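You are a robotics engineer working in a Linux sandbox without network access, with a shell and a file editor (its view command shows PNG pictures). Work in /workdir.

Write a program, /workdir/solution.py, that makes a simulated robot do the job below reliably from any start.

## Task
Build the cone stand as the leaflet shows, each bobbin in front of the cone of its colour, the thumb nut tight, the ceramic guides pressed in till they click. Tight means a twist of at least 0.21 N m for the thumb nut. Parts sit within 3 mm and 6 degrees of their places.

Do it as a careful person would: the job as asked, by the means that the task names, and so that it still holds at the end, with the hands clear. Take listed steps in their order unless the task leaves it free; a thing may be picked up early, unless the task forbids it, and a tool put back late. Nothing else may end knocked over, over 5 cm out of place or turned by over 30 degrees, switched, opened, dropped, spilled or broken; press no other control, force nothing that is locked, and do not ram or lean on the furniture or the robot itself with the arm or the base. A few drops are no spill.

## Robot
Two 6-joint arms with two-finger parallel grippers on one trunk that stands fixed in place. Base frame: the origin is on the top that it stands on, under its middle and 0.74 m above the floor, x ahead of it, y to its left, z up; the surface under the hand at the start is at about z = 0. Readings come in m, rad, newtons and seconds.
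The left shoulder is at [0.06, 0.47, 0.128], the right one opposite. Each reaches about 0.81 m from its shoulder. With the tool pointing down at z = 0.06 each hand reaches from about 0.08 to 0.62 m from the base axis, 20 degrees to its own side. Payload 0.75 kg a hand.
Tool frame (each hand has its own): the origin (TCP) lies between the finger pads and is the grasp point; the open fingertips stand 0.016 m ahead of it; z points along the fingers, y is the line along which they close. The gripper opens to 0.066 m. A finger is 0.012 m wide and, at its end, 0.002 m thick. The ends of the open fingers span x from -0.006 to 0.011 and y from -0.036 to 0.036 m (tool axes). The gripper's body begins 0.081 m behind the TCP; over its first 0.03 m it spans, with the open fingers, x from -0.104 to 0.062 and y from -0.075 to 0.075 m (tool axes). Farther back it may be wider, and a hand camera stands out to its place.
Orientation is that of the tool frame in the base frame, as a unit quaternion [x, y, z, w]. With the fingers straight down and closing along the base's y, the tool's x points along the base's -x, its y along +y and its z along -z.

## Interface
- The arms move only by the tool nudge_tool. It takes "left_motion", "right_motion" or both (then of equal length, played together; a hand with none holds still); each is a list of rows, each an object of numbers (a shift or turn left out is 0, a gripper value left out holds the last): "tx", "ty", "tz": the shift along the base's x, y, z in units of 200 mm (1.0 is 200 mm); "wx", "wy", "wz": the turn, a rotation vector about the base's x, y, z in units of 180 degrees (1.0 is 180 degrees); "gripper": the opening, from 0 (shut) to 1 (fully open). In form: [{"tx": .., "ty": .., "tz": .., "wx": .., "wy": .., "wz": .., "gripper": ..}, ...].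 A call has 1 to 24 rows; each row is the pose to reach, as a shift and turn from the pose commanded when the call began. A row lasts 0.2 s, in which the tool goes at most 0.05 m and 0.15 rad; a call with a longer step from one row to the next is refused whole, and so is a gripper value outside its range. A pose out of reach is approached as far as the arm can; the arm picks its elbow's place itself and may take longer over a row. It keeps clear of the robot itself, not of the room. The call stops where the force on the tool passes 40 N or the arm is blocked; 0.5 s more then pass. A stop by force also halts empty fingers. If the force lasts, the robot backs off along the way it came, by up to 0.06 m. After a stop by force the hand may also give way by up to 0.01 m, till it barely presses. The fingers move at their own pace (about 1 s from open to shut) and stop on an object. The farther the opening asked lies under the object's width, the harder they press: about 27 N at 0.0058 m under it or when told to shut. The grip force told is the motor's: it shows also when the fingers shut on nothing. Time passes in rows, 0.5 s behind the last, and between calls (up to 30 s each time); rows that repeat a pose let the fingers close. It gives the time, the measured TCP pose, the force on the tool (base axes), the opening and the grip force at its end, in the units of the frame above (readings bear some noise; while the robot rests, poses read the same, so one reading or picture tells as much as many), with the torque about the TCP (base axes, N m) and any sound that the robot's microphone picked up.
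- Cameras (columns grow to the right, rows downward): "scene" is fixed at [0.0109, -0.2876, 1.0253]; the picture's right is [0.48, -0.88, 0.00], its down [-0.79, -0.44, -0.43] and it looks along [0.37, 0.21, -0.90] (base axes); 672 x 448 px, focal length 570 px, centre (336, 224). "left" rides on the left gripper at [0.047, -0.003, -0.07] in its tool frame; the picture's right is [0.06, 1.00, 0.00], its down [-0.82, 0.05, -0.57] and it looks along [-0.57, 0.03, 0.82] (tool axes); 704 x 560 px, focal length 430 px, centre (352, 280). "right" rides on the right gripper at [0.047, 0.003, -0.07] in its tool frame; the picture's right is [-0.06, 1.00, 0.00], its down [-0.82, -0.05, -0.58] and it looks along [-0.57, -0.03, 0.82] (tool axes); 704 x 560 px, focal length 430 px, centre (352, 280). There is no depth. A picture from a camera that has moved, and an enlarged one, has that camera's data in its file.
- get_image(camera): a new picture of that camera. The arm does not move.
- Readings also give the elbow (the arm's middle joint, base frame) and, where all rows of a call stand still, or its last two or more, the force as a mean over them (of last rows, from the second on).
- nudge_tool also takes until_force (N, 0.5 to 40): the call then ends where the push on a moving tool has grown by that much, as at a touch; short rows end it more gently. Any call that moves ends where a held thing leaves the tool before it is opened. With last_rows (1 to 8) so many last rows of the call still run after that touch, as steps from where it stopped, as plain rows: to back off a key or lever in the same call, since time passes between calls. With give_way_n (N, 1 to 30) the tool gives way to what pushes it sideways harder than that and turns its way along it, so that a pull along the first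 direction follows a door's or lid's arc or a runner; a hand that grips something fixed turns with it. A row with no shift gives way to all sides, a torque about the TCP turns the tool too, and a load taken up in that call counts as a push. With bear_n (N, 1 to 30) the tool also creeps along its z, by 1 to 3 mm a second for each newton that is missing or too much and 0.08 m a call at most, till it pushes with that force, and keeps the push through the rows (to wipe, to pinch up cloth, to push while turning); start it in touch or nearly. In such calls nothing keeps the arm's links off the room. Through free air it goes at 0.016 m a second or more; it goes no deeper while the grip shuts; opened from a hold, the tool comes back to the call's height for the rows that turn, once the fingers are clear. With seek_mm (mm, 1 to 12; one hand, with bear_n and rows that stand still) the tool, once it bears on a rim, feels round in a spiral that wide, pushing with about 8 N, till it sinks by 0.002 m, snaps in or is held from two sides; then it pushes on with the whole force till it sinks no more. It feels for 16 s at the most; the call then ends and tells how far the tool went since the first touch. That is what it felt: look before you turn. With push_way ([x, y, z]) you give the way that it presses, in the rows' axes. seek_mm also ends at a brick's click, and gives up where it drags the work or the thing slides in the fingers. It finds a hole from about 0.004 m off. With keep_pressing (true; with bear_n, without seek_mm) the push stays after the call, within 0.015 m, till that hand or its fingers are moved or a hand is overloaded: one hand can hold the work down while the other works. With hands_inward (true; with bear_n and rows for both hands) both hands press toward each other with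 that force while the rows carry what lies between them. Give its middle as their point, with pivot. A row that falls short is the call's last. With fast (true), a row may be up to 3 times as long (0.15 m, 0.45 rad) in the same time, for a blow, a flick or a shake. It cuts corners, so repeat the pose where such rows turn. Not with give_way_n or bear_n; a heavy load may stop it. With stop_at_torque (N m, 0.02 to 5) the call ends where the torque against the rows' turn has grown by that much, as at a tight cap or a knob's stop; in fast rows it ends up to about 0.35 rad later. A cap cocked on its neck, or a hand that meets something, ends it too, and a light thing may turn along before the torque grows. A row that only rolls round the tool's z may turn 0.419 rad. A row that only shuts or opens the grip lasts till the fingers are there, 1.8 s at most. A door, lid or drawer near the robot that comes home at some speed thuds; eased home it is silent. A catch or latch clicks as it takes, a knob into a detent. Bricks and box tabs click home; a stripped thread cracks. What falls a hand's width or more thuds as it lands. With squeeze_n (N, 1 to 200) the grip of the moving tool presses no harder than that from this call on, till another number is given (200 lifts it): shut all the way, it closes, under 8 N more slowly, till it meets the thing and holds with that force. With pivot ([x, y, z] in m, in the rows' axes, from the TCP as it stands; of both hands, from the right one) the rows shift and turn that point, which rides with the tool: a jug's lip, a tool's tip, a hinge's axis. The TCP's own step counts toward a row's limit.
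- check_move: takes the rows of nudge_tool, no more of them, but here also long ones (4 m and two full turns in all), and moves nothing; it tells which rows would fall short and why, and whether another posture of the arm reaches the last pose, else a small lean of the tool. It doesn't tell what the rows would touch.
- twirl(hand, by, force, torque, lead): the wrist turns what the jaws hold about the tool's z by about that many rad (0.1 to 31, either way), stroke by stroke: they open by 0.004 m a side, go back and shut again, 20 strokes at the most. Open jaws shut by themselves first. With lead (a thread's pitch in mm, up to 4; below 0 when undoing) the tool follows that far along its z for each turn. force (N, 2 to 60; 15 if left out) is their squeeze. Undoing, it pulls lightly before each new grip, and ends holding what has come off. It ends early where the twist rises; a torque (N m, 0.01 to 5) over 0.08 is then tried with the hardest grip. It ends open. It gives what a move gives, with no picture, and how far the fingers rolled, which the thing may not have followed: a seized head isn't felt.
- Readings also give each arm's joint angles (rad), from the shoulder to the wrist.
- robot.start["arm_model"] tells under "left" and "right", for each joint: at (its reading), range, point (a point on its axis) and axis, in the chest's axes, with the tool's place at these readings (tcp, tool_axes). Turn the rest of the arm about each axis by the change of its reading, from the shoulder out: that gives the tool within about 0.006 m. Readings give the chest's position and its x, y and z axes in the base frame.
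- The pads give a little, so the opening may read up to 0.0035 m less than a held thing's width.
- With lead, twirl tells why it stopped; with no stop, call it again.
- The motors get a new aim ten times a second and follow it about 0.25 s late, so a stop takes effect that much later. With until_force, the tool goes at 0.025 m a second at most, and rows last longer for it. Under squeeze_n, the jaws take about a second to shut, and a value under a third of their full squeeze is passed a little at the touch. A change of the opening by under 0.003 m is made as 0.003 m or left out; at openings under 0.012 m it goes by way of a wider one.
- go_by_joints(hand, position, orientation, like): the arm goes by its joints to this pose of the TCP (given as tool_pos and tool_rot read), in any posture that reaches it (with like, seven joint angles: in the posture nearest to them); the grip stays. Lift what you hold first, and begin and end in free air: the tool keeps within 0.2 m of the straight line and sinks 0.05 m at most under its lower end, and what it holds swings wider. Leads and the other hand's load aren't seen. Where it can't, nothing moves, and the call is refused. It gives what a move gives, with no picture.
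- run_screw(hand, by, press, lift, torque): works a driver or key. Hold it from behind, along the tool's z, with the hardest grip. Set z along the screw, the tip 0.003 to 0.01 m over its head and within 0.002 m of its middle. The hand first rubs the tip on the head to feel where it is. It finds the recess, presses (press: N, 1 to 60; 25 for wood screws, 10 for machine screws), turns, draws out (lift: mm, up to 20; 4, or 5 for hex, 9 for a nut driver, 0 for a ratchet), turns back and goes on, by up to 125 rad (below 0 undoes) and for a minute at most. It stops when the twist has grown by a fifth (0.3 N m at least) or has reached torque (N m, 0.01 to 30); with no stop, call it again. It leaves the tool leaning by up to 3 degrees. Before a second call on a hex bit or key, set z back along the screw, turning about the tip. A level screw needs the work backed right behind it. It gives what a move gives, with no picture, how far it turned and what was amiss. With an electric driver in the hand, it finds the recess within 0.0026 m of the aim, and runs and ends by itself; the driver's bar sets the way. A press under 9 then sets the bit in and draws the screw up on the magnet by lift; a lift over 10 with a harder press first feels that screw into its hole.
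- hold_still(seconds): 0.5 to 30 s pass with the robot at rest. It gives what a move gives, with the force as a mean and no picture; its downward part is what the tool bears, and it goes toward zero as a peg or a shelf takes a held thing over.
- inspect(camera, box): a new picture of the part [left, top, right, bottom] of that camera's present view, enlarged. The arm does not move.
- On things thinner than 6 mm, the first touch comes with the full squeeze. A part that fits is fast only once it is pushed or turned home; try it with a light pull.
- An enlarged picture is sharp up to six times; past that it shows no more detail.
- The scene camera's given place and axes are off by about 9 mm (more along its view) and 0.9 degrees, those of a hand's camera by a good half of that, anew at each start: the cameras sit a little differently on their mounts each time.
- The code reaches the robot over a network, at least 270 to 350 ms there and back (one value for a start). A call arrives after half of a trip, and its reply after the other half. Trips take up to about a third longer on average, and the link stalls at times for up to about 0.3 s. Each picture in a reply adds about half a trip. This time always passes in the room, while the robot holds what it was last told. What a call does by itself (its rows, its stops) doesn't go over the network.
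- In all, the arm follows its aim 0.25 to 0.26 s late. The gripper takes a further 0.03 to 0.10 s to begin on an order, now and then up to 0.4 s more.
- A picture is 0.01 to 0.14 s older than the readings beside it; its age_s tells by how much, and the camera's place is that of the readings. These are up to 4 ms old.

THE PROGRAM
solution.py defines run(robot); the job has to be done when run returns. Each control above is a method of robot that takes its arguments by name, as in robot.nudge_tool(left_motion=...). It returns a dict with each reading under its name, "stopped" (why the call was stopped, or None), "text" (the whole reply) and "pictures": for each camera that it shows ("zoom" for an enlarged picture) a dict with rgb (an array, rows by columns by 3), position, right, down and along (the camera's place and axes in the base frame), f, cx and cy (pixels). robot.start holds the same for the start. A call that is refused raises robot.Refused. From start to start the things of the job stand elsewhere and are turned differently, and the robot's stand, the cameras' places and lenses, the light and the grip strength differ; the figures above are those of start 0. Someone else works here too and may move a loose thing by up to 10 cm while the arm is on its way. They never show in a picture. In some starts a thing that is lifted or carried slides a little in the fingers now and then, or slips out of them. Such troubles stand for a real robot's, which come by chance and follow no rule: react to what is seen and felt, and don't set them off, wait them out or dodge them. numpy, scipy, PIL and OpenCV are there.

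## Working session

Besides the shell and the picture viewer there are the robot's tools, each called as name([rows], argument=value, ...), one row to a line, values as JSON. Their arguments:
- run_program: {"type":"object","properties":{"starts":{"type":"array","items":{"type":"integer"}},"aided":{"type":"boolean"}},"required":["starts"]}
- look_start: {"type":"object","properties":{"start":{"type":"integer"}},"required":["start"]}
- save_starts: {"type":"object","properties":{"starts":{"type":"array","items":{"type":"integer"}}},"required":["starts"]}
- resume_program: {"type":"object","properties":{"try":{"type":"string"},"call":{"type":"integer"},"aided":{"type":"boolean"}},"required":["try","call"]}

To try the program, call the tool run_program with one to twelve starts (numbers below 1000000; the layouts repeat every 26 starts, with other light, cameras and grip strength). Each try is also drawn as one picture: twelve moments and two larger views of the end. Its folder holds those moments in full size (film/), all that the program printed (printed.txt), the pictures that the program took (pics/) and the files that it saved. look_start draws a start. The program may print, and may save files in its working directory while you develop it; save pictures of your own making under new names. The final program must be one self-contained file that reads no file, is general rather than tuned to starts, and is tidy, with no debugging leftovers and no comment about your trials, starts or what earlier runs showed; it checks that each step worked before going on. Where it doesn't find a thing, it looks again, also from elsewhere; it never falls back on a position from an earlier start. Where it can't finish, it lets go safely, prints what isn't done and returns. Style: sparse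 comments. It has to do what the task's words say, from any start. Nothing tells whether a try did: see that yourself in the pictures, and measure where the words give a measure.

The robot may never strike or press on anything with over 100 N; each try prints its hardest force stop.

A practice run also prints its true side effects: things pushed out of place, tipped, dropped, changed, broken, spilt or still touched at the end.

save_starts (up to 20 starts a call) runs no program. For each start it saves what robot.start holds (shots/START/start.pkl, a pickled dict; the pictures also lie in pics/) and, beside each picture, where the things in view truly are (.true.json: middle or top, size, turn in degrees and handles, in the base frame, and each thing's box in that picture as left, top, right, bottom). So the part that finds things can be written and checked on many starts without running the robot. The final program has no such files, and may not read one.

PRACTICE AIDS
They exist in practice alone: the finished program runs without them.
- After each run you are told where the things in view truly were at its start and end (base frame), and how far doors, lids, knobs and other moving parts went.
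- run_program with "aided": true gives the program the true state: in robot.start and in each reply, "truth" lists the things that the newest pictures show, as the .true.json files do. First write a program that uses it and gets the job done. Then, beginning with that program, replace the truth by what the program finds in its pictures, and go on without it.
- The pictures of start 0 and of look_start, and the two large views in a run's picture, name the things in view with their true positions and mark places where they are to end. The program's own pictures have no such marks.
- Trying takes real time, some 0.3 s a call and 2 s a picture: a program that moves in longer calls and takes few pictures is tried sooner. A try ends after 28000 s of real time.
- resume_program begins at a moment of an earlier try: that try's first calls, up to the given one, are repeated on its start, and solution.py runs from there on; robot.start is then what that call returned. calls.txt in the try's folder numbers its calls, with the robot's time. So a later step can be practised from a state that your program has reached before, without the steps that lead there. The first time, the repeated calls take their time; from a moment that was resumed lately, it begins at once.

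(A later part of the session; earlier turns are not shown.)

```bash
cd /workdir; cat src/d_vision.py src/e_arm.py
```

```text
# ---------------------------------------------------------------- pictures

class Body:
    """A shape at a pose, as a picture is compared with it. `spread` maps a fit's unknowns to its shift and turn."""

    def __init__(self, shape, T, spread=None, traced=True):
        self.shape, self.T, self.spread, self.traced = shape, T.copy(), spread, traced
        self.support = self.seen = self.weakest = 0.0


class View:
    BINS = 8

    def __init__(self, picture, camera):
        self.rgb = np.ascontiguousarray(picture['rgb'])
        self.h, self.w = self.rgb.shape[:2]
        self.f, self.c = picture['f'], np.array([picture['cx'], picture['cy']]) - 0.5
        self.camera, self.T = camera, camera.T
        self.blocked = np.zeros((self.h, self.w), bool)
        self.smooth = cv2.GaussianBlur(np.log(self.rgb.astype(np.float32) + 40), (0, 0), 0.8)
        self.gx = cv2.Sobel(self.smooth, cv2.CV_32F, 1, 0, scale=1 / 8)
        self.gy = cv2.Sobel(self.smooth, cv2.CV_32F, 0, 1, scale=1 / 8)
        self.floor = max(0.004, 1.6 * float(np.median(np.sqrt((self.gx[::3, ::3] ** 2 + self.gy[::3, ::3] ** 2).sum(2)))))
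        self.maps = None

    def project(self, P):
        C = (np.asarray(P) - self.T[:3, 3]) @ self.T[:3, :3]
        return self.f * C[..., :2] / np.maximum(C[..., 2:], 1e-4) + self.c

    def rays(self, uv):
        d = (np.asarray(uv, float) - self.c) / self.f
        return np.concatenate([d, np.ones_like(d[..., :1])], -1) @ self.T[:3, :3].T

    def on_level(self, uv, z):
        d = self.rays(uv)
        return self.T[:3, 3] + d * (z - self.T[2, 3]) / np.minimum(d[..., 2:], -1e-3)

    def clear(self, uv, margin=3):
        x, y = np.rint(uv[..., 0]).astype(int), np.rint(uv[..., 1]).astype(int)
        inside = (x >= margin) & (x < self.w - margin) & (y >= margin) & (y < self.h - margin)
        return inside & ~self.blocked[np.clip(y, 0, self.h - 1), np.clip(x, 0, self.w - 1)]

    def distances(self):
        """Per edge direction, the distance in pixels to the nearest edge that runs that way."""
        if self.maps is None:
            xx, xy, yy = (self.gx ** 2).sum(2), (self.gx * self.gy).sum(2), (self.gy ** 2).sum(2)
            phi = 0.5 * np.arctan2(2 * xy, xx - yy)
            size = np.sqrt(0.5 * (xx + yy + np.hypot(2 * xy, xx - yy))) * (300 / self.floor)
            size = np.minimum(size, 30000)
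            edge = cv2.Canny((size * np.cos(phi)).astype(np.int16), (size * np.sin(phi)).astype(np.int16),
                             500, 1000, L2gradient=True) > 0
            ys, xs = np.nonzero(edge & ~self.blocked)
            self.maps = np.empty((self.BINS, self.h, self.w), np.float32)
            for k in range(self.BINS):
                near = np.abs(wrap(phi[ys, xs] - k * np.pi / self.BINS, np.pi)) < 0.9 * np.pi / self.BINS
                empty = np.ones((self.h, self.w), np.uint8)
                empty[ys[near], xs[near]] = 0
                self.maps[k] = np.minimum(cv2.distanceTransform(empty, cv2.DIST_L2, 3), 99)
        return self.maps

    def nearness(self, uv, normal, width):
        """How near each model point lies to an edge of its direction, 0 to 1."""
        k = np.rint(np.arctan2(normal[..., 1], normal[..., 0]) / np.pi * self.BINS).astype(int) % self.BINS
        x, y = np.rint(uv[..., 0]).astype(int), np.rint(uv[..., 1]).astype(int)
        d = self.distances()[k, np.clip(y, 0, self.h - 1), np.clip(x, 0, self.w - 1)]
        return np.where(self.clear(uv, 1), 1 / (1 + (d / width) ** 2), 0.3)

    def edges_across(self, uv, normal, reach):
        """Along each normal: offsets of the edges found there and their strengths, 0 to 1."""
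        d = np.arange(-reach - 1, reach + 1.01, 0.5, dtype=np.float32)
        at = (uv[:, None] + d[None, :, None] * normal[:, None]).astype(np.float32)
        gx, gy = (cv2.remap(g, at, None, cv2.INTER_CUBIC, borderMode=cv2.BORDER_REPLICATE) for g in (self.gx, self.gy))
        nx, ny = normal[:, None, None, 0], normal[:, None, None, 1]
        g = np.sqrt(((gx * nx + gy * ny) ** 2).sum(2))
        side = np.sqrt(((gy * nx - gx * ny) ** 2).sum(2))
        a, b, c = g[:, :-2], g[:, 1:-1], g[:, 2:]
        peak = (b >= a) & (b > c) & (side[:, 1:-1] < 0.6 * b + 0.5 * self.floor)
        offset = d[1:-1] + 0.25 * (a - c) / np.minimum(a - 2 * b + c, -1e-9) * peak
        b = np.maximum(b - 0.6 * self.floor, 0)
        return offset, peak * b / (b + 3 * self.floor)


def camera_pose(picture):
    R = np.column_stack([picture['right'], picture['down'], picture['along']])
    u, _, vt = np.linalg.svd(R)
    return pose(picture['position'], u @ vt)


def first_hit(bodies, eye, D):
    best = np.full(len(D), np.inf)
    length2 = (D * D).sum(1)
    for b in bodies:
        c = apply(b.T, b.shape.centre) - eye
        close = np.flatnonzero(c @ c - (D @ c) ** 2 / length2 < b.shape.radius ** 2)
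        if len(close):
            best[close] = np.minimum(best[close], b.shape.hit(apply(inv(b.T), eye), D[close] @ b.T[:3, :3]))
    return best


def trace(view, bodies, step=6, whole=False):
    """The edge points of the bodies that face the camera: place, tangent, weight and owner."""
    eye = view.T[:3, 3]
    found = [np.zeros((0, 8))]
    for i, b in enumerate(bodies):
        if b.traced:
            e = b.shape.edges(apply(inv(b.T), eye), step / view.f)
            P = apply(b.T, e[:, :3])
            keep = (view.clear(view.project(P)) | whole) & ((P - eye) @ view.T[:3, 2] > 0.02)
            found.append(np.c_[P, e[:, 3:6] @ b.T[:3, :3].T, e[:, 6], np.full(len(e), i)][keep])
    e = np.vstack(found)
    D = e[:, :3] - eye
    depth = np.linalg.norm(D, axis=1)
    across = np.cross(D, e[:, 3:6]) / depth[:, None]
    shown = np.linalg.norm(across, axis=1) > 0.25
    across = unit(across) * (depth * 0.7 / view.f)[:, None]
    limit = 1 - (1.5 * MM + 2 * depth / view.f) / depth
    both = first_hit(bodies, eye, np.vstack([D + across, D - across])).reshape(2, -1)
    e = e[shown & (both.max(0) > limit)]
    return e[:, :3], e[:, 3:6], e[:, 6], e[:, 7].astype(int)


class Fit:
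    """Moves the camera and the bodies, within their spreads, till the model's edges lie on the picture's."""

    def __init__(self, view, bodies, spread):
        self.view, self.bodies, self.spread = view, bodies, spread
        self.start = view.T.copy(), [b.T.copy() for b in bodies]
        self.z = np.zeros(spread.shape[1])
        self.score, self.cov = 0.0, np.eye(len(self.z))

    def put(self, z):
        self.z = z
        self.view.T = shifted(self.start[0], self.spread @ z)
        for b, T in zip(self.bodies, self.start[1]):
            if b.spread is not None:
                b.T = shifted(T, b.spread @ z)

    def sample(self, step):
        self.P, self.tangent, self.weight, self.owner = trace(self.view, self.bodies, step)
        self.local = np.zeros_like(self.P)
        for i in np.unique(self.owner):
            self.local[self.owner == i] = apply(inv(self.bodies[i].T), self.P[self.owner == i])

    def linearise(self):
        """Picture places, normals and the motion of each point with each unknown."""
        view, P = self.view, self.P
        for i in np.unique(self.owner):
            P[self.owner == i] = apply(self.bodies[i].T, self.local[self.owner == i])
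        R, eye = view.T[:3, :3], view.T[:3, 3]
        C = (P - eye) @ R
        lens = (R.T[None, :2] - C[:, :2, None] / C[:, 2, None, None] * R[:, 2]) * (view.f / C[:, 2])[:, None, None]
        t = unit(np.einsum('nij,nj->ni', lens, self.tangent))

        def motion(rows, origin):
            return np.concatenate([lens[rows], np.cross((P[rows] - origin)[:, None], lens[rows])], 2)

        J = -motion(slice(None), eye) @ self.spread
        for i in np.unique(self.owner):
            b, rows = self.bodies[i], self.owner == i
            if b.spread is not None:
                J[rows] += motion(rows, b.T[:3, 3]) @ b.spread
        return view.project(P), np.c_[-t[:, 1], t[:, 0]], J

    def search(self, seed, count=400, rounds=7):
        """A coarse search by chance over the whole spread. Returns a few different good guesses."""
        self.sample(9)
        if len(self.P) < 8:
            return [self.z]
        uv, normal, J = self.linearise()
        rng = np.random.default_rng(seed)
        pick = rng.permutation(len(uv))[:220]
        uv, normal, J, w = uv[pick], normal[pick], J[pick], self.weight[pick] / self.weight[pick].sum()
        gain, axes = np.linalg.eigh(np.einsum('nik,nil->kl', J, J) / len(uv))
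        gain = np.sqrt(np.maximum(gain, 1e-9))
        Z = rng.normal(size=(3 * count, len(self.z))) * 1.2 * (gain > 1.5) @ axes.T
        Z[0] = 0
        first = np.clip(0.4 * gain.max(), 2.0, 14)
        for width in np.geomspace(first, 1.5, rounds):
            moved = uv + (Z @ J.reshape(-1, len(self.z)).T).reshape(len(Z), -1, 2)
            score = self.view.nearness(moved, normal, width) @ w - 0.002 * ((Z + self.z) ** 2).sum(1)
            best = Z[np.argsort(-score)[:count // 10]]
            jitter = np.minimum(0.8 * width / gain, 0.7) * rng.normal(size=(count, len(self.z))) @ axes.T
            Z = np.vstack([best, best[(rng.random(count) ** 2 * len(best)).astype(int)] + jitter])
        guesses = []
        for z in best:
            if len(guesses) < 3 and all(norm((z - other) @ axes * gain) > 3 for other in guesses):
                guesses.append(z)
        return [self.z + z for z in guesses]

    def refine(self, widths=(3, 2, 1.4, 1, 0.8, 0.7)):
        for n, width in enumerate(widths):
            if n % 3 == 0:
                self.sample(6)
            if len(self.P) < 6:
                self.score = 0.0
                for b in self.bodies:
                    b.support = b.seen = b.weakest = 0.0
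                return self
            uv, normal, J = self.linearise()
            A = np.einsum('ni,nik->nk', normal, J)
            offset, strength = self.view.edges_across(uv, normal, np.ceil(2.5 * width + 1))
            dz, rows = np.zeros_like(self.z), np.arange(len(uv))
            for _ in range(3):
                like = strength ** 2 / (1 + ((offset - (A @ dz)[:, None]) / (1.3 * width)) ** 2) ** 2
                k = like.argmax(1)
                w = self.weight * like[rows, k] / 1.0 ** 2
                H = (A.T * w) @ A + np.eye(len(dz))
                dz = np.linalg.solve(H, A.T @ (w * offset[rows, k]) - self.z)
            self.put(self.z + dz)
        self.miss = offset[rows, k] - A @ dz
        self.uv, self.normal = uv + J @ dz, normal
        self.match = (strength > 0.2).astype(float) * np.exp(-0.5 * ((offset - (A @ dz)[:, None]) / 1.0) ** 2)
        self.match = self.match.max(1)
        self.cov = np.linalg.inv(H)
        for i, b in enumerate(self.bodies):
            rows = self.owner == i
            b.seen = float(self.weight[rows].sum())
            b.support = float(self.match[rows] @ self.weight[rows] / (b.seen + 2))
            ways = (normal[rows] @ unit(np.array([[1, 0], [1, 1], [0, 1], [-1, 1]])).T) ** 4 * self.weight[rows, None]
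            b.weakest = float((self.match[rows] @ ways / (ways.sum(0) + 1)).min())
        self.score = float(self.match @ self.weight / (self.weight.sum() + 2))
        return self

    def solve(self, tries=1, enough=0.8):
        results = []
        for seed in range(tries):
            if seed % 2:
                self.put(np.random.default_rng(seed).normal(size=len(self.z)))
            for z in self.search(seed):
                self.put(z)
                self.refine((3, 2, 1.2))
                results.append((self.score - 0.002 * self.z @ self.z, self.z))
            self.put(max(results, key=lambda r: r[0])[1])
            if self.refine((1.5, 1, 0.7)).score > enough:
                break
        return self


def tone(rgb):
    v = np.log(np.maximum(rgb, 0) + 10)
    return np.stack([v.mean(-1), v[..., 0] - v[..., 1], v[..., 2] - v[..., 1]], -1)


def likeness(tones, kind, name):
    """How well each tone meets a colour of this kind of thing, 0 to 1."""
    def like(wanted):
        tolerance = np.array([0.45, 0.11, 0.13]) + 0.15 * np.abs(wanted) * (0, 1, 1)
        return np.exp(-0.5 * (((tones - wanted) / tolerance) ** 2).sum(-1))

    own = like(COLOURS[kind][name])
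    return np.maximum(own, like(THREAD[name])) if kind == 'bobbin' else own


def surface_tones(view, bodies, body, count=10):
    """The tones of a grid of pixels that show this body."""
    corners = view.project(apply(body.T, body.shape.skin))
    low, high = np.clip(corners.min(0), 0, (view.w, view.h)), np.clip(corners.max(0), 0, (view.w, view.h))
    uv = np.stack(np.meshgrid(*np.linspace(low, high, count + 2)[1:-1].T), -1).reshape(-1, 2)
    uv = uv[view.clear(uv)]
    D, eye = view.rays(uv), view.T[:3, 3]
    own = first_hit([body], eye, D)
    uv = np.rint(uv[np.isfinite(own) & (own <= first_hit(bodies, eye, D))]).astype(int)
    return tone(np.exp(view.smooth[uv[:, 1], uv[:, 0]]) - 40)


def scan(view, shape, poses, tile, width, painted):
    """Slides the shape about each pose by up to half a tile. Returns the poses at which edges and colour fit, best first."""
    def paint(uv):
        x, y = np.rint(np.clip(uv, 0, (view.w - 1, view.h - 1))).astype(int).T
        return painted[y, x].T

    inside = shape.skin[np.random.default_rng(0).permutation(len(shape.skin))[:24]] * 0.75 + 0.25 * shape.centre
    results = []
    for T in poses:
        depth = norm(apply(T, shape.centre) - view.T[:3, 3])
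        line = spaced(-tile / 2, tile / 2, 1.2 * width * depth / view.f)
        shifts = np.stack(np.meshgrid(line, line, 0.0), -1).reshape(-1, 1, 3)
        uv = view.project(apply(T, inside) + shifts)
        clear = view.clear(uv, 1)
        colour = np.where(clear, paint(uv), 0.3).mean(1) * (clear.mean(1) > 0.25)
        shifts, colour = shifts[colour > 0.33], colour[colour > 0.33]
        if not len(colour):
            continue
        P, tangent, weight, _ = trace(view, [Body(shape, T)], max(6, 0.12 * shape.radius * view.f / depth), whole=True)
        if len(P) < 8:
            continue
        normal = unit(view.project(P + MM * tangent) - view.project(P))[:, ::-1] * (-1, 1)
        uv = view.project(P + shifts)
        contrast = np.abs(paint(uv + 1.3 * width * normal) - paint(uv - 1.3 * width * normal))
        edges = view.nearness(uv, normal, width) + np.where(view.clear(uv, 1), contrast, 0.1)
        score = edges @ weight / weight.sum() + 0.4 * colour
        results.append((score.max(), pose(shifts[score.argmax(), 0]) @ T))
    return sorted(results, key=lambda r: -r[0])
# ---------------------------------------------------------------- arms

class Trouble(Exception):
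    """A step did not go as planned."""


class NoWay(Trouble):
    """A move cannot be made; nothing has moved."""


class Lost(Exception):
    """The job cannot go on."""


class Lag:
    """Learns by how much each joint trails its aim: an offset of the command, each joint's sag and its friction."""

    OFFSET = np.repeat([5 * MM, 0.012], 3) ** 2
    SAG = (np.array([2, 10, 5, 3, 4, 2]) * 1e-3) ** 2
    FRICTION = (np.array([1, 5, 2, 1, 1, 1]) * 1e-3) ** 2

    def __init__(self):
        self.x = np.r_[np.zeros(12), np.array([2.5, 17, 7, 2, 4, 3]) * 1e-3]
        self.P = np.diag(np.r_[self.OFFSET, self.SAG, self.FRICTION])

    @staticmethod
    def terms(T, J, way):
        inverse = np.linalg.inv(J)
        return np.hstack([inverse[:, :3], inverse[:, 3:] @ T[:3, :3], np.eye(6), np.diag(way)])

    def lead(self, T, J, way):
        return self.terms(T, J, way) @ self.x

    def wander(self, share):
        self.P += share * np.diag(np.r_[np.zeros(6), self.SAG, 0.5 * self.FRICTION])

    def restart(self):
        """After a stop the robot's command is the measured pose."""
        self.x[:6] = self.P[:6] = self.P[:, :6] = 0
        self.P[:6, :6] = 0.3 * np.diag(self.OFFSET)
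        self.wander(0.5)

    def learn(self, T, J, way, trailed, stuck):
        H, scatter = self.terms(T, J, way), np.linalg.inv(J) * np.repeat([0.7 * MM, 0.005], 3)
        noise = scatter @ scatter.T + np.diag((0.3 * self.x[12:] * stuck) ** 2)
        gain = self.P @ H.T @ np.linalg.inv(H @ self.P @ H.T + noise)
        self.x += gain @ np.clip(trailed - H @ self.x, -0.03, 0.03)
        self.x[12:] = np.clip(self.x[12:], 1e-3, 0.03)
        self.P -= gain @ H @ self.P


class Arm(Frame):
    """One arm. Its error as a frame is that of its joint readings; `hand` takes up what these don't explain."""

    JOINTS = [0, 1, 3, 4, 5, 6]
    FULL = 0.066
    SLACK = doubt(0.8, 0.15)

    def __init__(self, robot, belief, name):
        self.robot, self.name = robot, name
        model, chest = robot.start['arm_model'][name], np.array(robot.start['chest position'])
        self.limits = np.array(model['range'])[self.JOINTS]
        self.points = np.array(model['point'])[self.JOINTS] + chest
        self.axes = unit(np.array(model['axis'])[self.JOINTS])
        self.home = pose(model['tcp'] + chest, Rotation.from_matrix(np.transpose(model['tool_axes'])).as_matrix())
        self.q = self.q_home = np.array(model['at'])[self.JOINTS]
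        self.shoulder = self.points[1]
        self.offset, self.lag = np.zeros(6), Lag()
        J = self.jacobian(self.q)[:3]
        self.prior = np.linalg.inv(np.eye(6) / (3 * DEG) ** 2 + J.T @ J / (5 * MM) ** 2)
        super().__init__(belief, None, np.eye(4), self.prior)
        self.mount = inv(self.home) @ camera_pose(robot.start['pictures'][name])
        self.hand = Frame(belief, self, np.eye(4), self.SLACK)
        self.camera = Frame(belief, self.hand, self.mount, doubt(6, 0.5))
        self.fingers = Thing(belief, 'fingers')
        self.fingers.put(self.hand.T, doubt(0.3, 0.2), self.hand)
        self.load, self.parked, self.snaps = None, False, 0
        self.read(robot.start)
        self.command = self.fk(self.q)

    @property
    def T(self):
        return self.fk(self.q + self.offset)

    @property
    def tool(self):
        return self.hand.T

    def motion(self, point):
        M = np.zeros((6, len(self.belief.P)))
        M[:, self.slot] = self.jacobian(self.q + self.offset, point)
        return M

    def correct(self, step):
        self.offset = self.offset + step

    def chain(self, q):
        T, origins, axes = np.eye(4), [], []
        for p, a, turn in zip(self.points, self.axes, q - self.q_home):
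            origins.append(T[:3, :3] @ p + T[:3, 3])
            axes.append(T[:3, :3] @ a)
            R = rot(a * turn)
            T = T @ pose(p - R @ p, R)
        return T @ self.home, np.array(origins), np.array(axes)

    def fk(self, q):
        return self.chain(q)[0]

    def tool_at(self, q):
        return self.fk(q + self.offset) @ self.hand.local

    def jacobian(self, q, point=None):
        T, origins, axes = self.chain(q)
        return np.vstack([np.cross(axes, (T[:3, 3] if point is None else point) - origins).T, axes.T])

    def ik(self, T, q):
        for _ in range(25):
            now, origins, axes = self.chain(q)
            e = gap(T, now)
            if norm(e) < 1e-5:
                return q
            J = np.vstack([np.cross(axes, now[:3, 3] - origins).T, axes.T])
            step = np.linalg.solve(J.T @ J + 1e-5 * np.eye(6), J.T @ e)
            q = q + step * min(1, 0.5 / norm(step))
        return None

    def stretch(self, T):
        """How far the wrist stands from the shoulder."""
        return norm(T[:3, 3] - 0.2 * T[:3, 2] - self.shoulder)

    def bearing(self, point):
        return float(np.arctan2(point[1] - self.shoulder[1], point[0] - self.shoulder[0]))

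    def joints_for(self, T, seed=None):
        """The readings at which the tool truly stands at T, or None where it can't."""
        if self.stretch(T) > 0.592:
            return None
        if seed is None:
            seed = np.array([0, 0.2, 1.2, 0, 1.7, 0])
            seed[0] = self.q_home[0] + self.axes[0, 2] * (self.bearing(T[:3, 3] - 0.2 * T[:3, 2]) - self.bearing(self.home[:3, 3]))
            now, _, axes = self.chain(seed)
            seed[5] = rotvec(turn_onto(T[:3, 2], now[:3, 2]) @ T[:3, :3] @ now[:3, :3].T) @ axes[5]
        q = self.ik(T @ inv(self.hand.local), seed + self.offset)
        if q is None:
            return None
        q = q - self.offset
        low, high = self.limits[:, 0] + 0.05, self.limits[:, 1] - 0.05
        low[2], high[2], low[4] = 0.4, 2.7, 0.25
        return q if (q > low).all() and (q < high).all() else None

    def line(self, goal, q=None, step=0.03, turn=0.1):
        """Joint readings along a straight line to the goal, or None where it leaves the arm's reach."""
        q = self.q if q is None else q
        start, path = self.tool_at(q), []
        d = gap(goal, start)
        n = int(max(1, np.ceil(norm(d[:3]) / step), np.ceil(norm(d[3:]) / turn)))
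        for i in range(1, n + 1):
            q = self.joints_for(shifted(start, d * i / n), q)
            if q is None:
                return None
            path.append(q)
        return path

    def stand_at(self, q):
        kept = np.exp(-norm(q - self.q) / 0.8 - 0.003)
        self.hand.local = shifted(np.eye(4), gap(self.hand.local, np.eye(4)) * kept)
        self.hand.fade(kept, (1 - kept ** 2) * self.SLACK)
        self.q = q

    def read(self, reply):
        key = self.name + '_'
        T = pose(reply[key + 'tool_pos'], Rotation.from_quat(reply[key + 'tool_rot']).as_matrix())
        coarse = np.array(reply[key + 'joint angles'])[self.JOINTS]
        weight = np.r_[np.full(3, 1 / 0.1e-3), np.full(3, 1 / 0.7e-3)]
        J = self.jacobian(coarse) * weight[:, None]
        self.stand_at(coarse + np.linalg.solve(J.T @ J + np.eye(6) / 1e-3 ** 2, J.T @ (gap(T, self.fk(coarse)) * weight)))
        self.opening = reply[key + 'opening']
        self.force = np.array(reply.get(key + 'mean force', reply[key + 'ft_force']))
        self.twist = float(np.array(reply[key + 'torque']) @ T[:3, 2])
        self.snaps += any(word in str(reply.get('heard')) for word in ('snap', 'click'))

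    def view(self, picture):
        q = self.ik(camera_pose(picture) @ inv(self.mount), self.q)
        self.stand_at(self.q if q is None else q)
        self.fingers.shape = finger_shape(self.opening)
        return View(picture, self.camera)

    def hide_fingers(self, view):
        mask = np.zeros((view.h, view.w), np.uint8)
        for side in (-1, 1):
            uv = view.project(apply(self.fingers.T, finger_points(FINGER_OUTLINE, self.opening, side) * MM))
            cv2.fillPoly(mask, [np.rint(uv).astype(np.int32)], 1)
            cv2.polylines(mask, [np.rint(uv).astype(np.int32)], True, 1, int(3 + view.f / 70))
        view.blocked = mask > 0
        return view

    def send(self, aims, grip=None, **options):
        """Plays joint aims as rows. Returns why it stopped, or None."""
        poses, last = [], self.command
        for q in aims:
            T = self.fk(q)
            d = gap(T, last)
            n = int(max(1, np.ceil(norm(d[:3]) / 0.049), np.ceil(norm(d[3:]) / 0.147)))
            poses += [shifted(last, d * i / n) for i in range(1, n + 1)]
            last = T
        while poses:
            rows = []
            for T in poses[:24]:
                d = gap(T, self.command)
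                if rows and norm(d[3:]) > 2.9:
                    break
                rows.append(dict(zip(('tx', 'ty', 'tz', 'wx', 'wy', 'wz'), map(float, np.r_[d[:3] / 0.2, d[3:] / np.pi]))))
                if grip is not None:
                    rows[-1]['gripper'] = float(np.clip(grip / self.FULL, 0, 1))
            stopped = self.play(rows, poses[len(rows) - 1], **options)
            poses = poses[len(rows):]
            if stopped:
                return stopped
        return None

    def play(self, rows, command, **options):
        try:
            reply = self.robot.nudge_tool(**{self.name + '_motion': rows}, **options)
        except self.robot.Refused as refusal:
            raise Trouble(f'a move of the {self.name} arm was refused: {refusal}')
        self.read(reply)
        self.command, self.parked = command, False
        if reply['stopped']:
            self.command = self.fk(self.q)
            self.lag.restart()
        return reply['stopped']

    def grip(self, opening, **options):
        self.play([{'gripper': float(np.clip(opening / self.FULL, 0, 1))}] * 2, self.command, **options)

    def holds(self, part):
        give = 9 if part.kind in SQUEEZE else 4.5
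        return -give < self.opening / MM - HOLDS[part.kind][1] < 3.5

    def led(self, q, way):
        return q + self.lag.lead(self.fk(q), self.jacobian(q), way)

    def follow(self, path, grip=None, learn=True, idle=0.0, **options):
        """Follows joint readings, leading each joint by its lag, but for those that turn less than `idle` in all.
        Learns from the move unless it is one in touch."""
        aims, way, before = [], np.zeros(6), self.q
        busy = np.ptp([before] + path, axis=0) >= idle
        for q0, q in zip([before] + path, path):
            way = np.where(busy & (np.abs(q - q0) > 2e-4), np.clip((q - q0) / 1.5e-3, -1, 1), way)
            aims.append(self.led(q, way))
        stopped = self.send(aims + [aims[-1], self.led(path[-1], 0.5 * way)], grip, **options)
        self.lag.wander(0.015 + 0.3 * min(norm((self.q - before)[:5]), 1.5))
        if learn and not stopped:
            stuck = np.abs(self.q - before) < 1e-3
            self.lag.learn(self.fk(self.q), self.jacobian(self.q), way, aims[-1] - self.q, stuck)
        if self.load and ('left the tool' in str(stopped) or not self.holds(self.load)):
            raise Trouble(f'the {self.load.kind} slipped in the fingers')
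        return stopped

    def go(self, goal, step=0.03, **options):
        path = self.line(goal, step=step, turn=3.3 * step)
        if path is None:
            raise NoWay(f'the {self.name} arm cannot reach {np.round(goal[:3, 3], 3)}')
        return self.follow(path, **options)

    def settle(self, goal, across=0.8 * MM, tries=4):
        for _ in range(tries):
            d = gap(goal, self.tool)
            if norm(d[:2]) < across and abs(d[2]) < 1.5 * across and norm(d[3:]) < 0.8 * DEG:
                break
            self.go(goal, 0.015)
```

```bash
cd /workdir; cat src/f_eyes.py src/g_hands.py
```

```text
# ---------------------------------------------------------------- looking

class Eyes:
    """Keeps the belief in step with what the hand cameras show."""

    def __init__(self, robot):
        self.robot, self.belief = robot, Belief()
        self.left, self.right = self.arms = [Arm(robot, self.belief, name) for name in ('left', 'right')]
        self.things, self.back = [], 0.495
        self.wood = {arm.camera: WOOD for arm in self.arms}
        self.base = self.add('base')
        self.trays = {arm: self.add(arm.name + ' tray') for arm in self.arms}

    def add(self, kind):
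        self.things.append(Thing(self.belief, kind))
        return self.things[-1]

    def known(self):
        return [t for t in self.things if t.known]

    def picture(self, arm, box=None):
        if box is None:
            return self.robot.get_image(camera=arm.name)['pictures'][arm.name]
        return self.robot.inspect(camera=arm.name, box=[int(v) for v in box])['pictures']['zoom']

    def look(self, arm, box=None):
        return arm.hide_fingers(arm.view(self.picture(arm, box)))

    def arm_of(self, view):
        return next(arm for arm in self.arms if arm.camera is view.camera)

    def zoom(self, view, point, size):
        """An enlarged picture of what lies round a point of this view."""
        view.T = view.camera.T
        half = np.clip(size * view.f / norm(point - view.T[:3, 3]) / view.h, 0.09, 0.5) * np.array([view.w, view.h])
        middle = np.clip(view.project(point), half, (view.w, view.h) - half)
        return self.look(self.arm_of(view), np.r_[middle - half, middle + half])

    def compare(self, view, things, absent=()):
        """A fit of these things to the view; other known things only hide them."""
        L, G = self.belief.factor(np.vstack([f.motion(f.T[:3, 3]) for f in [view.camera, *things]]))
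        bodies = [Body(t.shape, t.T, L[6 * i + 6:6 * i + 12]) for i, t in enumerate(things)]
        bodies += [Body(t.shape, t.T, traced=False) for t in self.known() if t not in things and t not in absent]
        view.T = view.camera.T
        fit = Fit(view, bodies, L[:6])
        fit.gain = G
        return fit

    def accept(self, fit):
        self.belief.update(fit.gain, fit.z, fit.cov)
        fit.view.T = fit.view.camera.T

    def find_fingers(self, arm, picture):
        fit = self.compare(arm.view(picture), [arm.fingers]).solve(14, 0.85)
        if fit.score > 0.75:
            self.accept(fit)
        return fit.score > 0.75

    def colour_of(self, fit, thing, body):
        """The likeliest of the thing's colours and how well it is met."""
        tones = surface_tones(fit.view, fit.bodies, body) - self.wood[fit.view.camera]
        if len(tones) < 5:
            return thing.colour, None
        colours = COLOURS[thing.kind]
        name = min(colours, key=lambda name: norm((tones.mean(0) - colours[name])[1:]))
        return name, float(np.quantile(likeness(tones, thing.kind, name), 0.7))

    def in_view(self, view, thing):
        P = apply(thing.T, thing.shape.skin[::3])
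        return (view.clear(view.project(P)) & ((P - view.T[:3, 3]) @ view.T[:3, 2] > 0.02)).mean()

    def vagueness(self, view, thing):
        """By how much the thing may stand elsewhere, as the camera sees it."""
        H = (thing.motion(thing.middle) - view.camera.motion(thing.middle))[:3]
        return float(np.sqrt(np.trace(H @ self.belief.P @ H.T)))

    def sift(self, view, things, tries):
        """Fits the things, leaving out those that don't show. Returns the fit, those in it and the rest."""
        least = {t: 0.55 if t.large and self.vagueness(view, t) > 4 * MM else 0.4 for t in things}
        missing = []
        while things:
            fit = self.compare(view, things, missing).solve(tries, 0.65)
            poor = [t for t, b in zip(things, fit.bodies) if not self.convincing(fit, t, b, least[t]) and b.seen > 8]
            if not poor:
                return fit, things, missing
            missing += poor
            things = [t for t in things if t not in poor]
        return None, [], missing

    def track(self, view):
        """Fits known things to the view. Returns those that it shows and those that are not where they were."""
        view.T = view.camera.T
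        shares = {t: self.in_view(view, t) for t in self.known()}
        slivers = [t for t in shares if t.large and shares[t] < 0.15 and self.vagueness(view, t) > 3 * MM]
        things = [t for t in shares if shares[t] > 0.02 and not any(t.rides_on(s) for s in slivers)]
        anchors = [t for t in things if t.large and shares[t] > 0.25]
        result = self.sift(view, things, 3)
        supports = np.array([t.support for t in anchors])
        if (supports < 0.55).any():
            before = self.belief.P.copy()
            self.doubt_all(view, anchors)
            wide = self.sift(view, things, 5)
            gains = np.array([t.support for t in anchors]) - supports
            if gains.sum() > 0.15 and (supports + gains)[gains.argmax()] > 0.62:
                result = wide
            else:
                self.belief.P = before
        fit, things, missing = result
        if fit:
            self.accept(fit)
            self.note_wood(fit, things)
        view.T = view.camera.T
        return [t for i, t in enumerate(things) if fit.bodies[i].seen > 8], missing

    def doubt_all(self, view, anchors):
        """Allows for an earlier misfit of the arm or of the large things."""
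        arm = self.arm_of(view)
        arm.loosen(0.15 * arm.prior)
        for thing in anchors:
            thing.loosen(doubt((6, 6, 0.5), (0.1, 0.1, 2)))

    def recheck(self, view, thing, slack):
        """Lets a thing move within the slack where it then fits the view clearly better."""
        near = self.compare(view, [thing]).solve()
        before = self.belief.P.copy()
        thing.loosen(slack)
        far = self.compare(view, [thing]).solve(1 if near.score > 0.75 else 5, 0.7)
        if far.score > max(near.score + 0.07, 0.5):
            self.accept(far)
        else:
            self.belief.P = before

    def convincing(self, fit, thing, body, least):
        colour, met = self.colour_of(fit, thing, body)
        grain = 3 * max(fit.view.floor - 0.015, 0)
        thing.support = body.support + grain + (0 if met is None else 0.3 * min(met - 0.5, 0))
        if thing.support > least + 0.1 and thing.colour is None:
            thing.colour = colour
        return thing.support > least and (thing.colour in (None, colour) or thing.fitted or thing.parent is self.arm_of(fit.view).hand)

    def note_wood(self, fit, things):
        for thing, body in zip(things, fit.bodies):
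            if thing in self.trays.values():
                tones = surface_tones(fit.view, fit.bodies, body, 14)
                if len(tones) > 30:
                    self.wood[fit.view.camera] = np.median(tones, 0)
# ---------------------------------------------------------------- moving about

def raised(T, height):
    return pose(EZ * height) @ T


class Hands(Eyes):
    """Finds free ways for the hands and what they hold."""

    def __init__(self, robot):
        super().__init__(robot)
        self.pole = unit(np.array(robot.start['pictures']['scene']['position']) - 0.08 * EZ)
        self.aimed, self.barred = np.eye(4), []

    def fixed_room(self, P):
        """How far each point is from the camera's pole, the arms' feet and the leaflet."""
        up = P - 0.08 * EZ
        over2 = np.maximum(up[:, 2], 0) ** 2
        pole = np.sqrt(np.einsum('ij,ij->i', up, up) - np.maximum(up @ self.pole, 0) ** 2 + 1e-9) - 0.03
        foot = np.sqrt(P[:, 0] ** 2 + P[:, 1] ** 2 + over2) - 0.05
        x, y, _ = self.left.shoulder
        feet = np.sqrt((P[:, 0] - x) ** 2 + (np.abs(P[:, 1]) - y) ** 2 + over2) - 0.11
        leaflet = (self.back - P[:, 0]) * np.cos(27 * DEG) + P[:, 2] * np.sin(27 * DEG)
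        return np.minimum(np.minimum(pole, foot), np.minimum(feet, leaflet))

    def level_at(self, x, y):
        for thing, top in [(self.base, PLATE_TOP)] + [(tray, TRAY_TOP) for tray in self.trays.values()]:
            if thing.known and (np.abs(apply(inv(thing.T), (x, y, 0))[:2]) < thing.shape.high[:2]).all():
                return thing.T[2, 3] + top * MM
        return 0.0

    def ill_luck(self, T):
        """How often the hand has had trouble when it came this way."""
        return sum(norm(T[:2, 3] - B[:2, 3]) < 0.03 and np.trace(T[:3, :3].T @ B[:3, :3]) > 2.85 for B in self.barred)

    def room(self, P, margin=0.0, ignore=()):
        """How far points keep from the fixed and the known things, beyond a margin; 30 mm at the most."""
        margin = margin + np.zeros(len(P))
        least = min(0.03, (np.minimum(self.fixed_room(P), P[:, 2]) - margin).min())
        columns = np.ascontiguousarray(P.T)
        low, high, widest = columns.min(1), columns.max(1), margin.max()
        for thing in self.known():
            T, shape = thing.T, thing.shape
            middle = T[:3, :3] @ shape.centre + T[:3, 3]
            if thing not in ignore and np.maximum(low - middle, middle - high).max() - shape.radius - widest < least:
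                local = T[:3, :3].T @ (columns - T[:3, 3:])
                near = np.maximum(shape.low[:, None] - local, local - shape.high[:, None]).max(0) - margin < least
                if near.any():
                    least = min(least, (shape.distance(local.T[near]) - margin[near]).min())
        return least

    def hand_room(self, arm, T, opening, ignore=(), q=None):
        P, margin = hand_points(opening)
        P = apply(T, P)
        if q is not None:
            joints = arm.chain(q)[1]
            P = np.vstack([P, np.linspace(joints[2], T[:3, 3] - 0.2 * T[:3, 2], 10)])
            margin = np.r_[margin, np.full(10, 0.045)]
        return self.room(P, margin, (*ignore, arm.load))

    def way_room(self, arm, q, opening):
        T = arm.tool_at(q)
        room = self.hand_room(arm, T, opening, q=q)
        if arm.load:
            room = min(room, self.room(apply(T @ arm.load.local, arm.load.shape.skin), ignore=[arm.load]))
        return room

    def lifted(self, arm, q, level):
        """A way straight up to a level, drawn in towards the shoulder where the arm is too short."""
        T = arm.tool_at(q)
        if level <= T[2, 3]:
            return [q]
        inwards = unit((arm.shoulder - T[:3, 3]) * (1, 1, 0))
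        for pull in (0, 0.015, 0.03, 0.06, 0.1):
            path = arm.line(pose(inwards * pull + EZ * (level - T[2, 3])) @ T, q)
            if path:
                return [q] + path
        return None

    def leg(self, arm, q, level, aside):
        path = self.lifted(arm, q, level)
        if path and any(aside):
            more = arm.line(pose(aside) @ arm.tool_at(path[-1]), path[-1])
            return more and path + path[-1:] + more
        return path

    def route(self, arm, goal, opening, wanted=0.016):
        """Up, across and down again, as low as leaves room; with a step aside where that is needed."""
        ends = [self.way_room(arm, q, opening) for q in (arm.q, goal)]
        best, lowest = (-1.0, None), min(arm.tool[2, 3], arm.tool_at(goal)[2, 3])
        inwards = np.sign(arm.shoulder[1])
        for aside, level in product(((0, 0, 0), (0.05, 0, 0), (0, 0.06 * inwards, 0), (-0.05, 0, 0)), np.arange(lowest, 0.37, 0.025)):
            up, down = self.leg(arm, arm.q, level, aside), self.leg(arm, goal, level, aside)
            if not up or not down:
                continue
            d = gap(arm.tool_at(down[-1]), arm.tool_at(up[-1]))
            n = int(max(1, np.ceil(norm(d[:3]) / 0.03), np.ceil(np.abs(down[-1] - up[-1]).max() / 0.11)))
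            across = list(np.linspace(up[-1], down[-1], n + 1)[1:])
            needs = [(q, min([wanted] + [ends[0] + 0.004 * (i + 1)] * (len(up) == 1) + [ends[1] + 0.004 * (n - i - 1)] * (len(down) == 1)))
                     for i, q in enumerate(across)]
            needs += [(q, min(end - MM, wanted / 2)) for leg, end in zip((up, down), ends) for q in leg[1:]]
            spare = 1.0
            for q, need in needs:
                spare = min(spare, self.way_room(arm, q, opening) - need)
                if spare < best[0] + 0.1 * MM:
                    break
            else:
                best = spare, up[1:] + up[1:][-1:] + across + down[::-1][:-1] + down[:len(down) > 1]
                if spare > -0.1 * MM:
                    break
        if best[0] < -wanted / 2:
            raise NoWay(f'no free way for the {arm.name} hand')
        return best[1]

    def travel(self, arm, goal, opening=None):
        opening, q = None if arm.load else opening, arm.joints_for(goal)
        if q is None:
            raise NoWay(f'the {arm.name} arm cannot reach {np.round(goal[:3, 3], 3)}')
        self.aimed = goal
        stopped = arm.follow(self.route(arm, q, max(arm.opening, opening or 0)), opening)
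        if stopped or np.abs(arm.q - q).max() > 0.15:
            raise Trouble(f'the {arm.name} hand did not get where it was sent ({stopped or "out of reach"})')

    def viewpoints(self, arm, target, distance):
        """Free poses from which the camera has the target well before it, the handiest first."""
        poses, others = [], [Body(t.shape, t.T) for t in self.known() if not t.large and norm(t.middle - target) > 0.015]
        for turn in np.array([0, -30, 30, -60, 60, -90, 90]) * DEG:
            for tilt in np.array([0, 15, 30]) * DEG:
                R = hand_axes(0.6 * arm.bearing(target) + turn, tilt)
                eye = target - R @ (-np.sin(20 * DEG), 0, np.cos(20 * DEG)) * distance
                T = pose(eye - R @ arm.camera.local[:3, 3], R)
                if 0.27 < arm.stretch(T) < 0.575:
                    hidden = first_hit(others, eye, (target - eye)[None])[0] < 0.95
                    poses.append((abs(turn) + 2 * tilt + 2 * hidden + self.ill_luck(T), T))
        for _, T in sorted(poses, key=lambda p: p[0]):
            q = arm.joints_for(T)
            if q is not None and self.way_room(arm, q, arm.FULL) > 0.02:
                yield T
```

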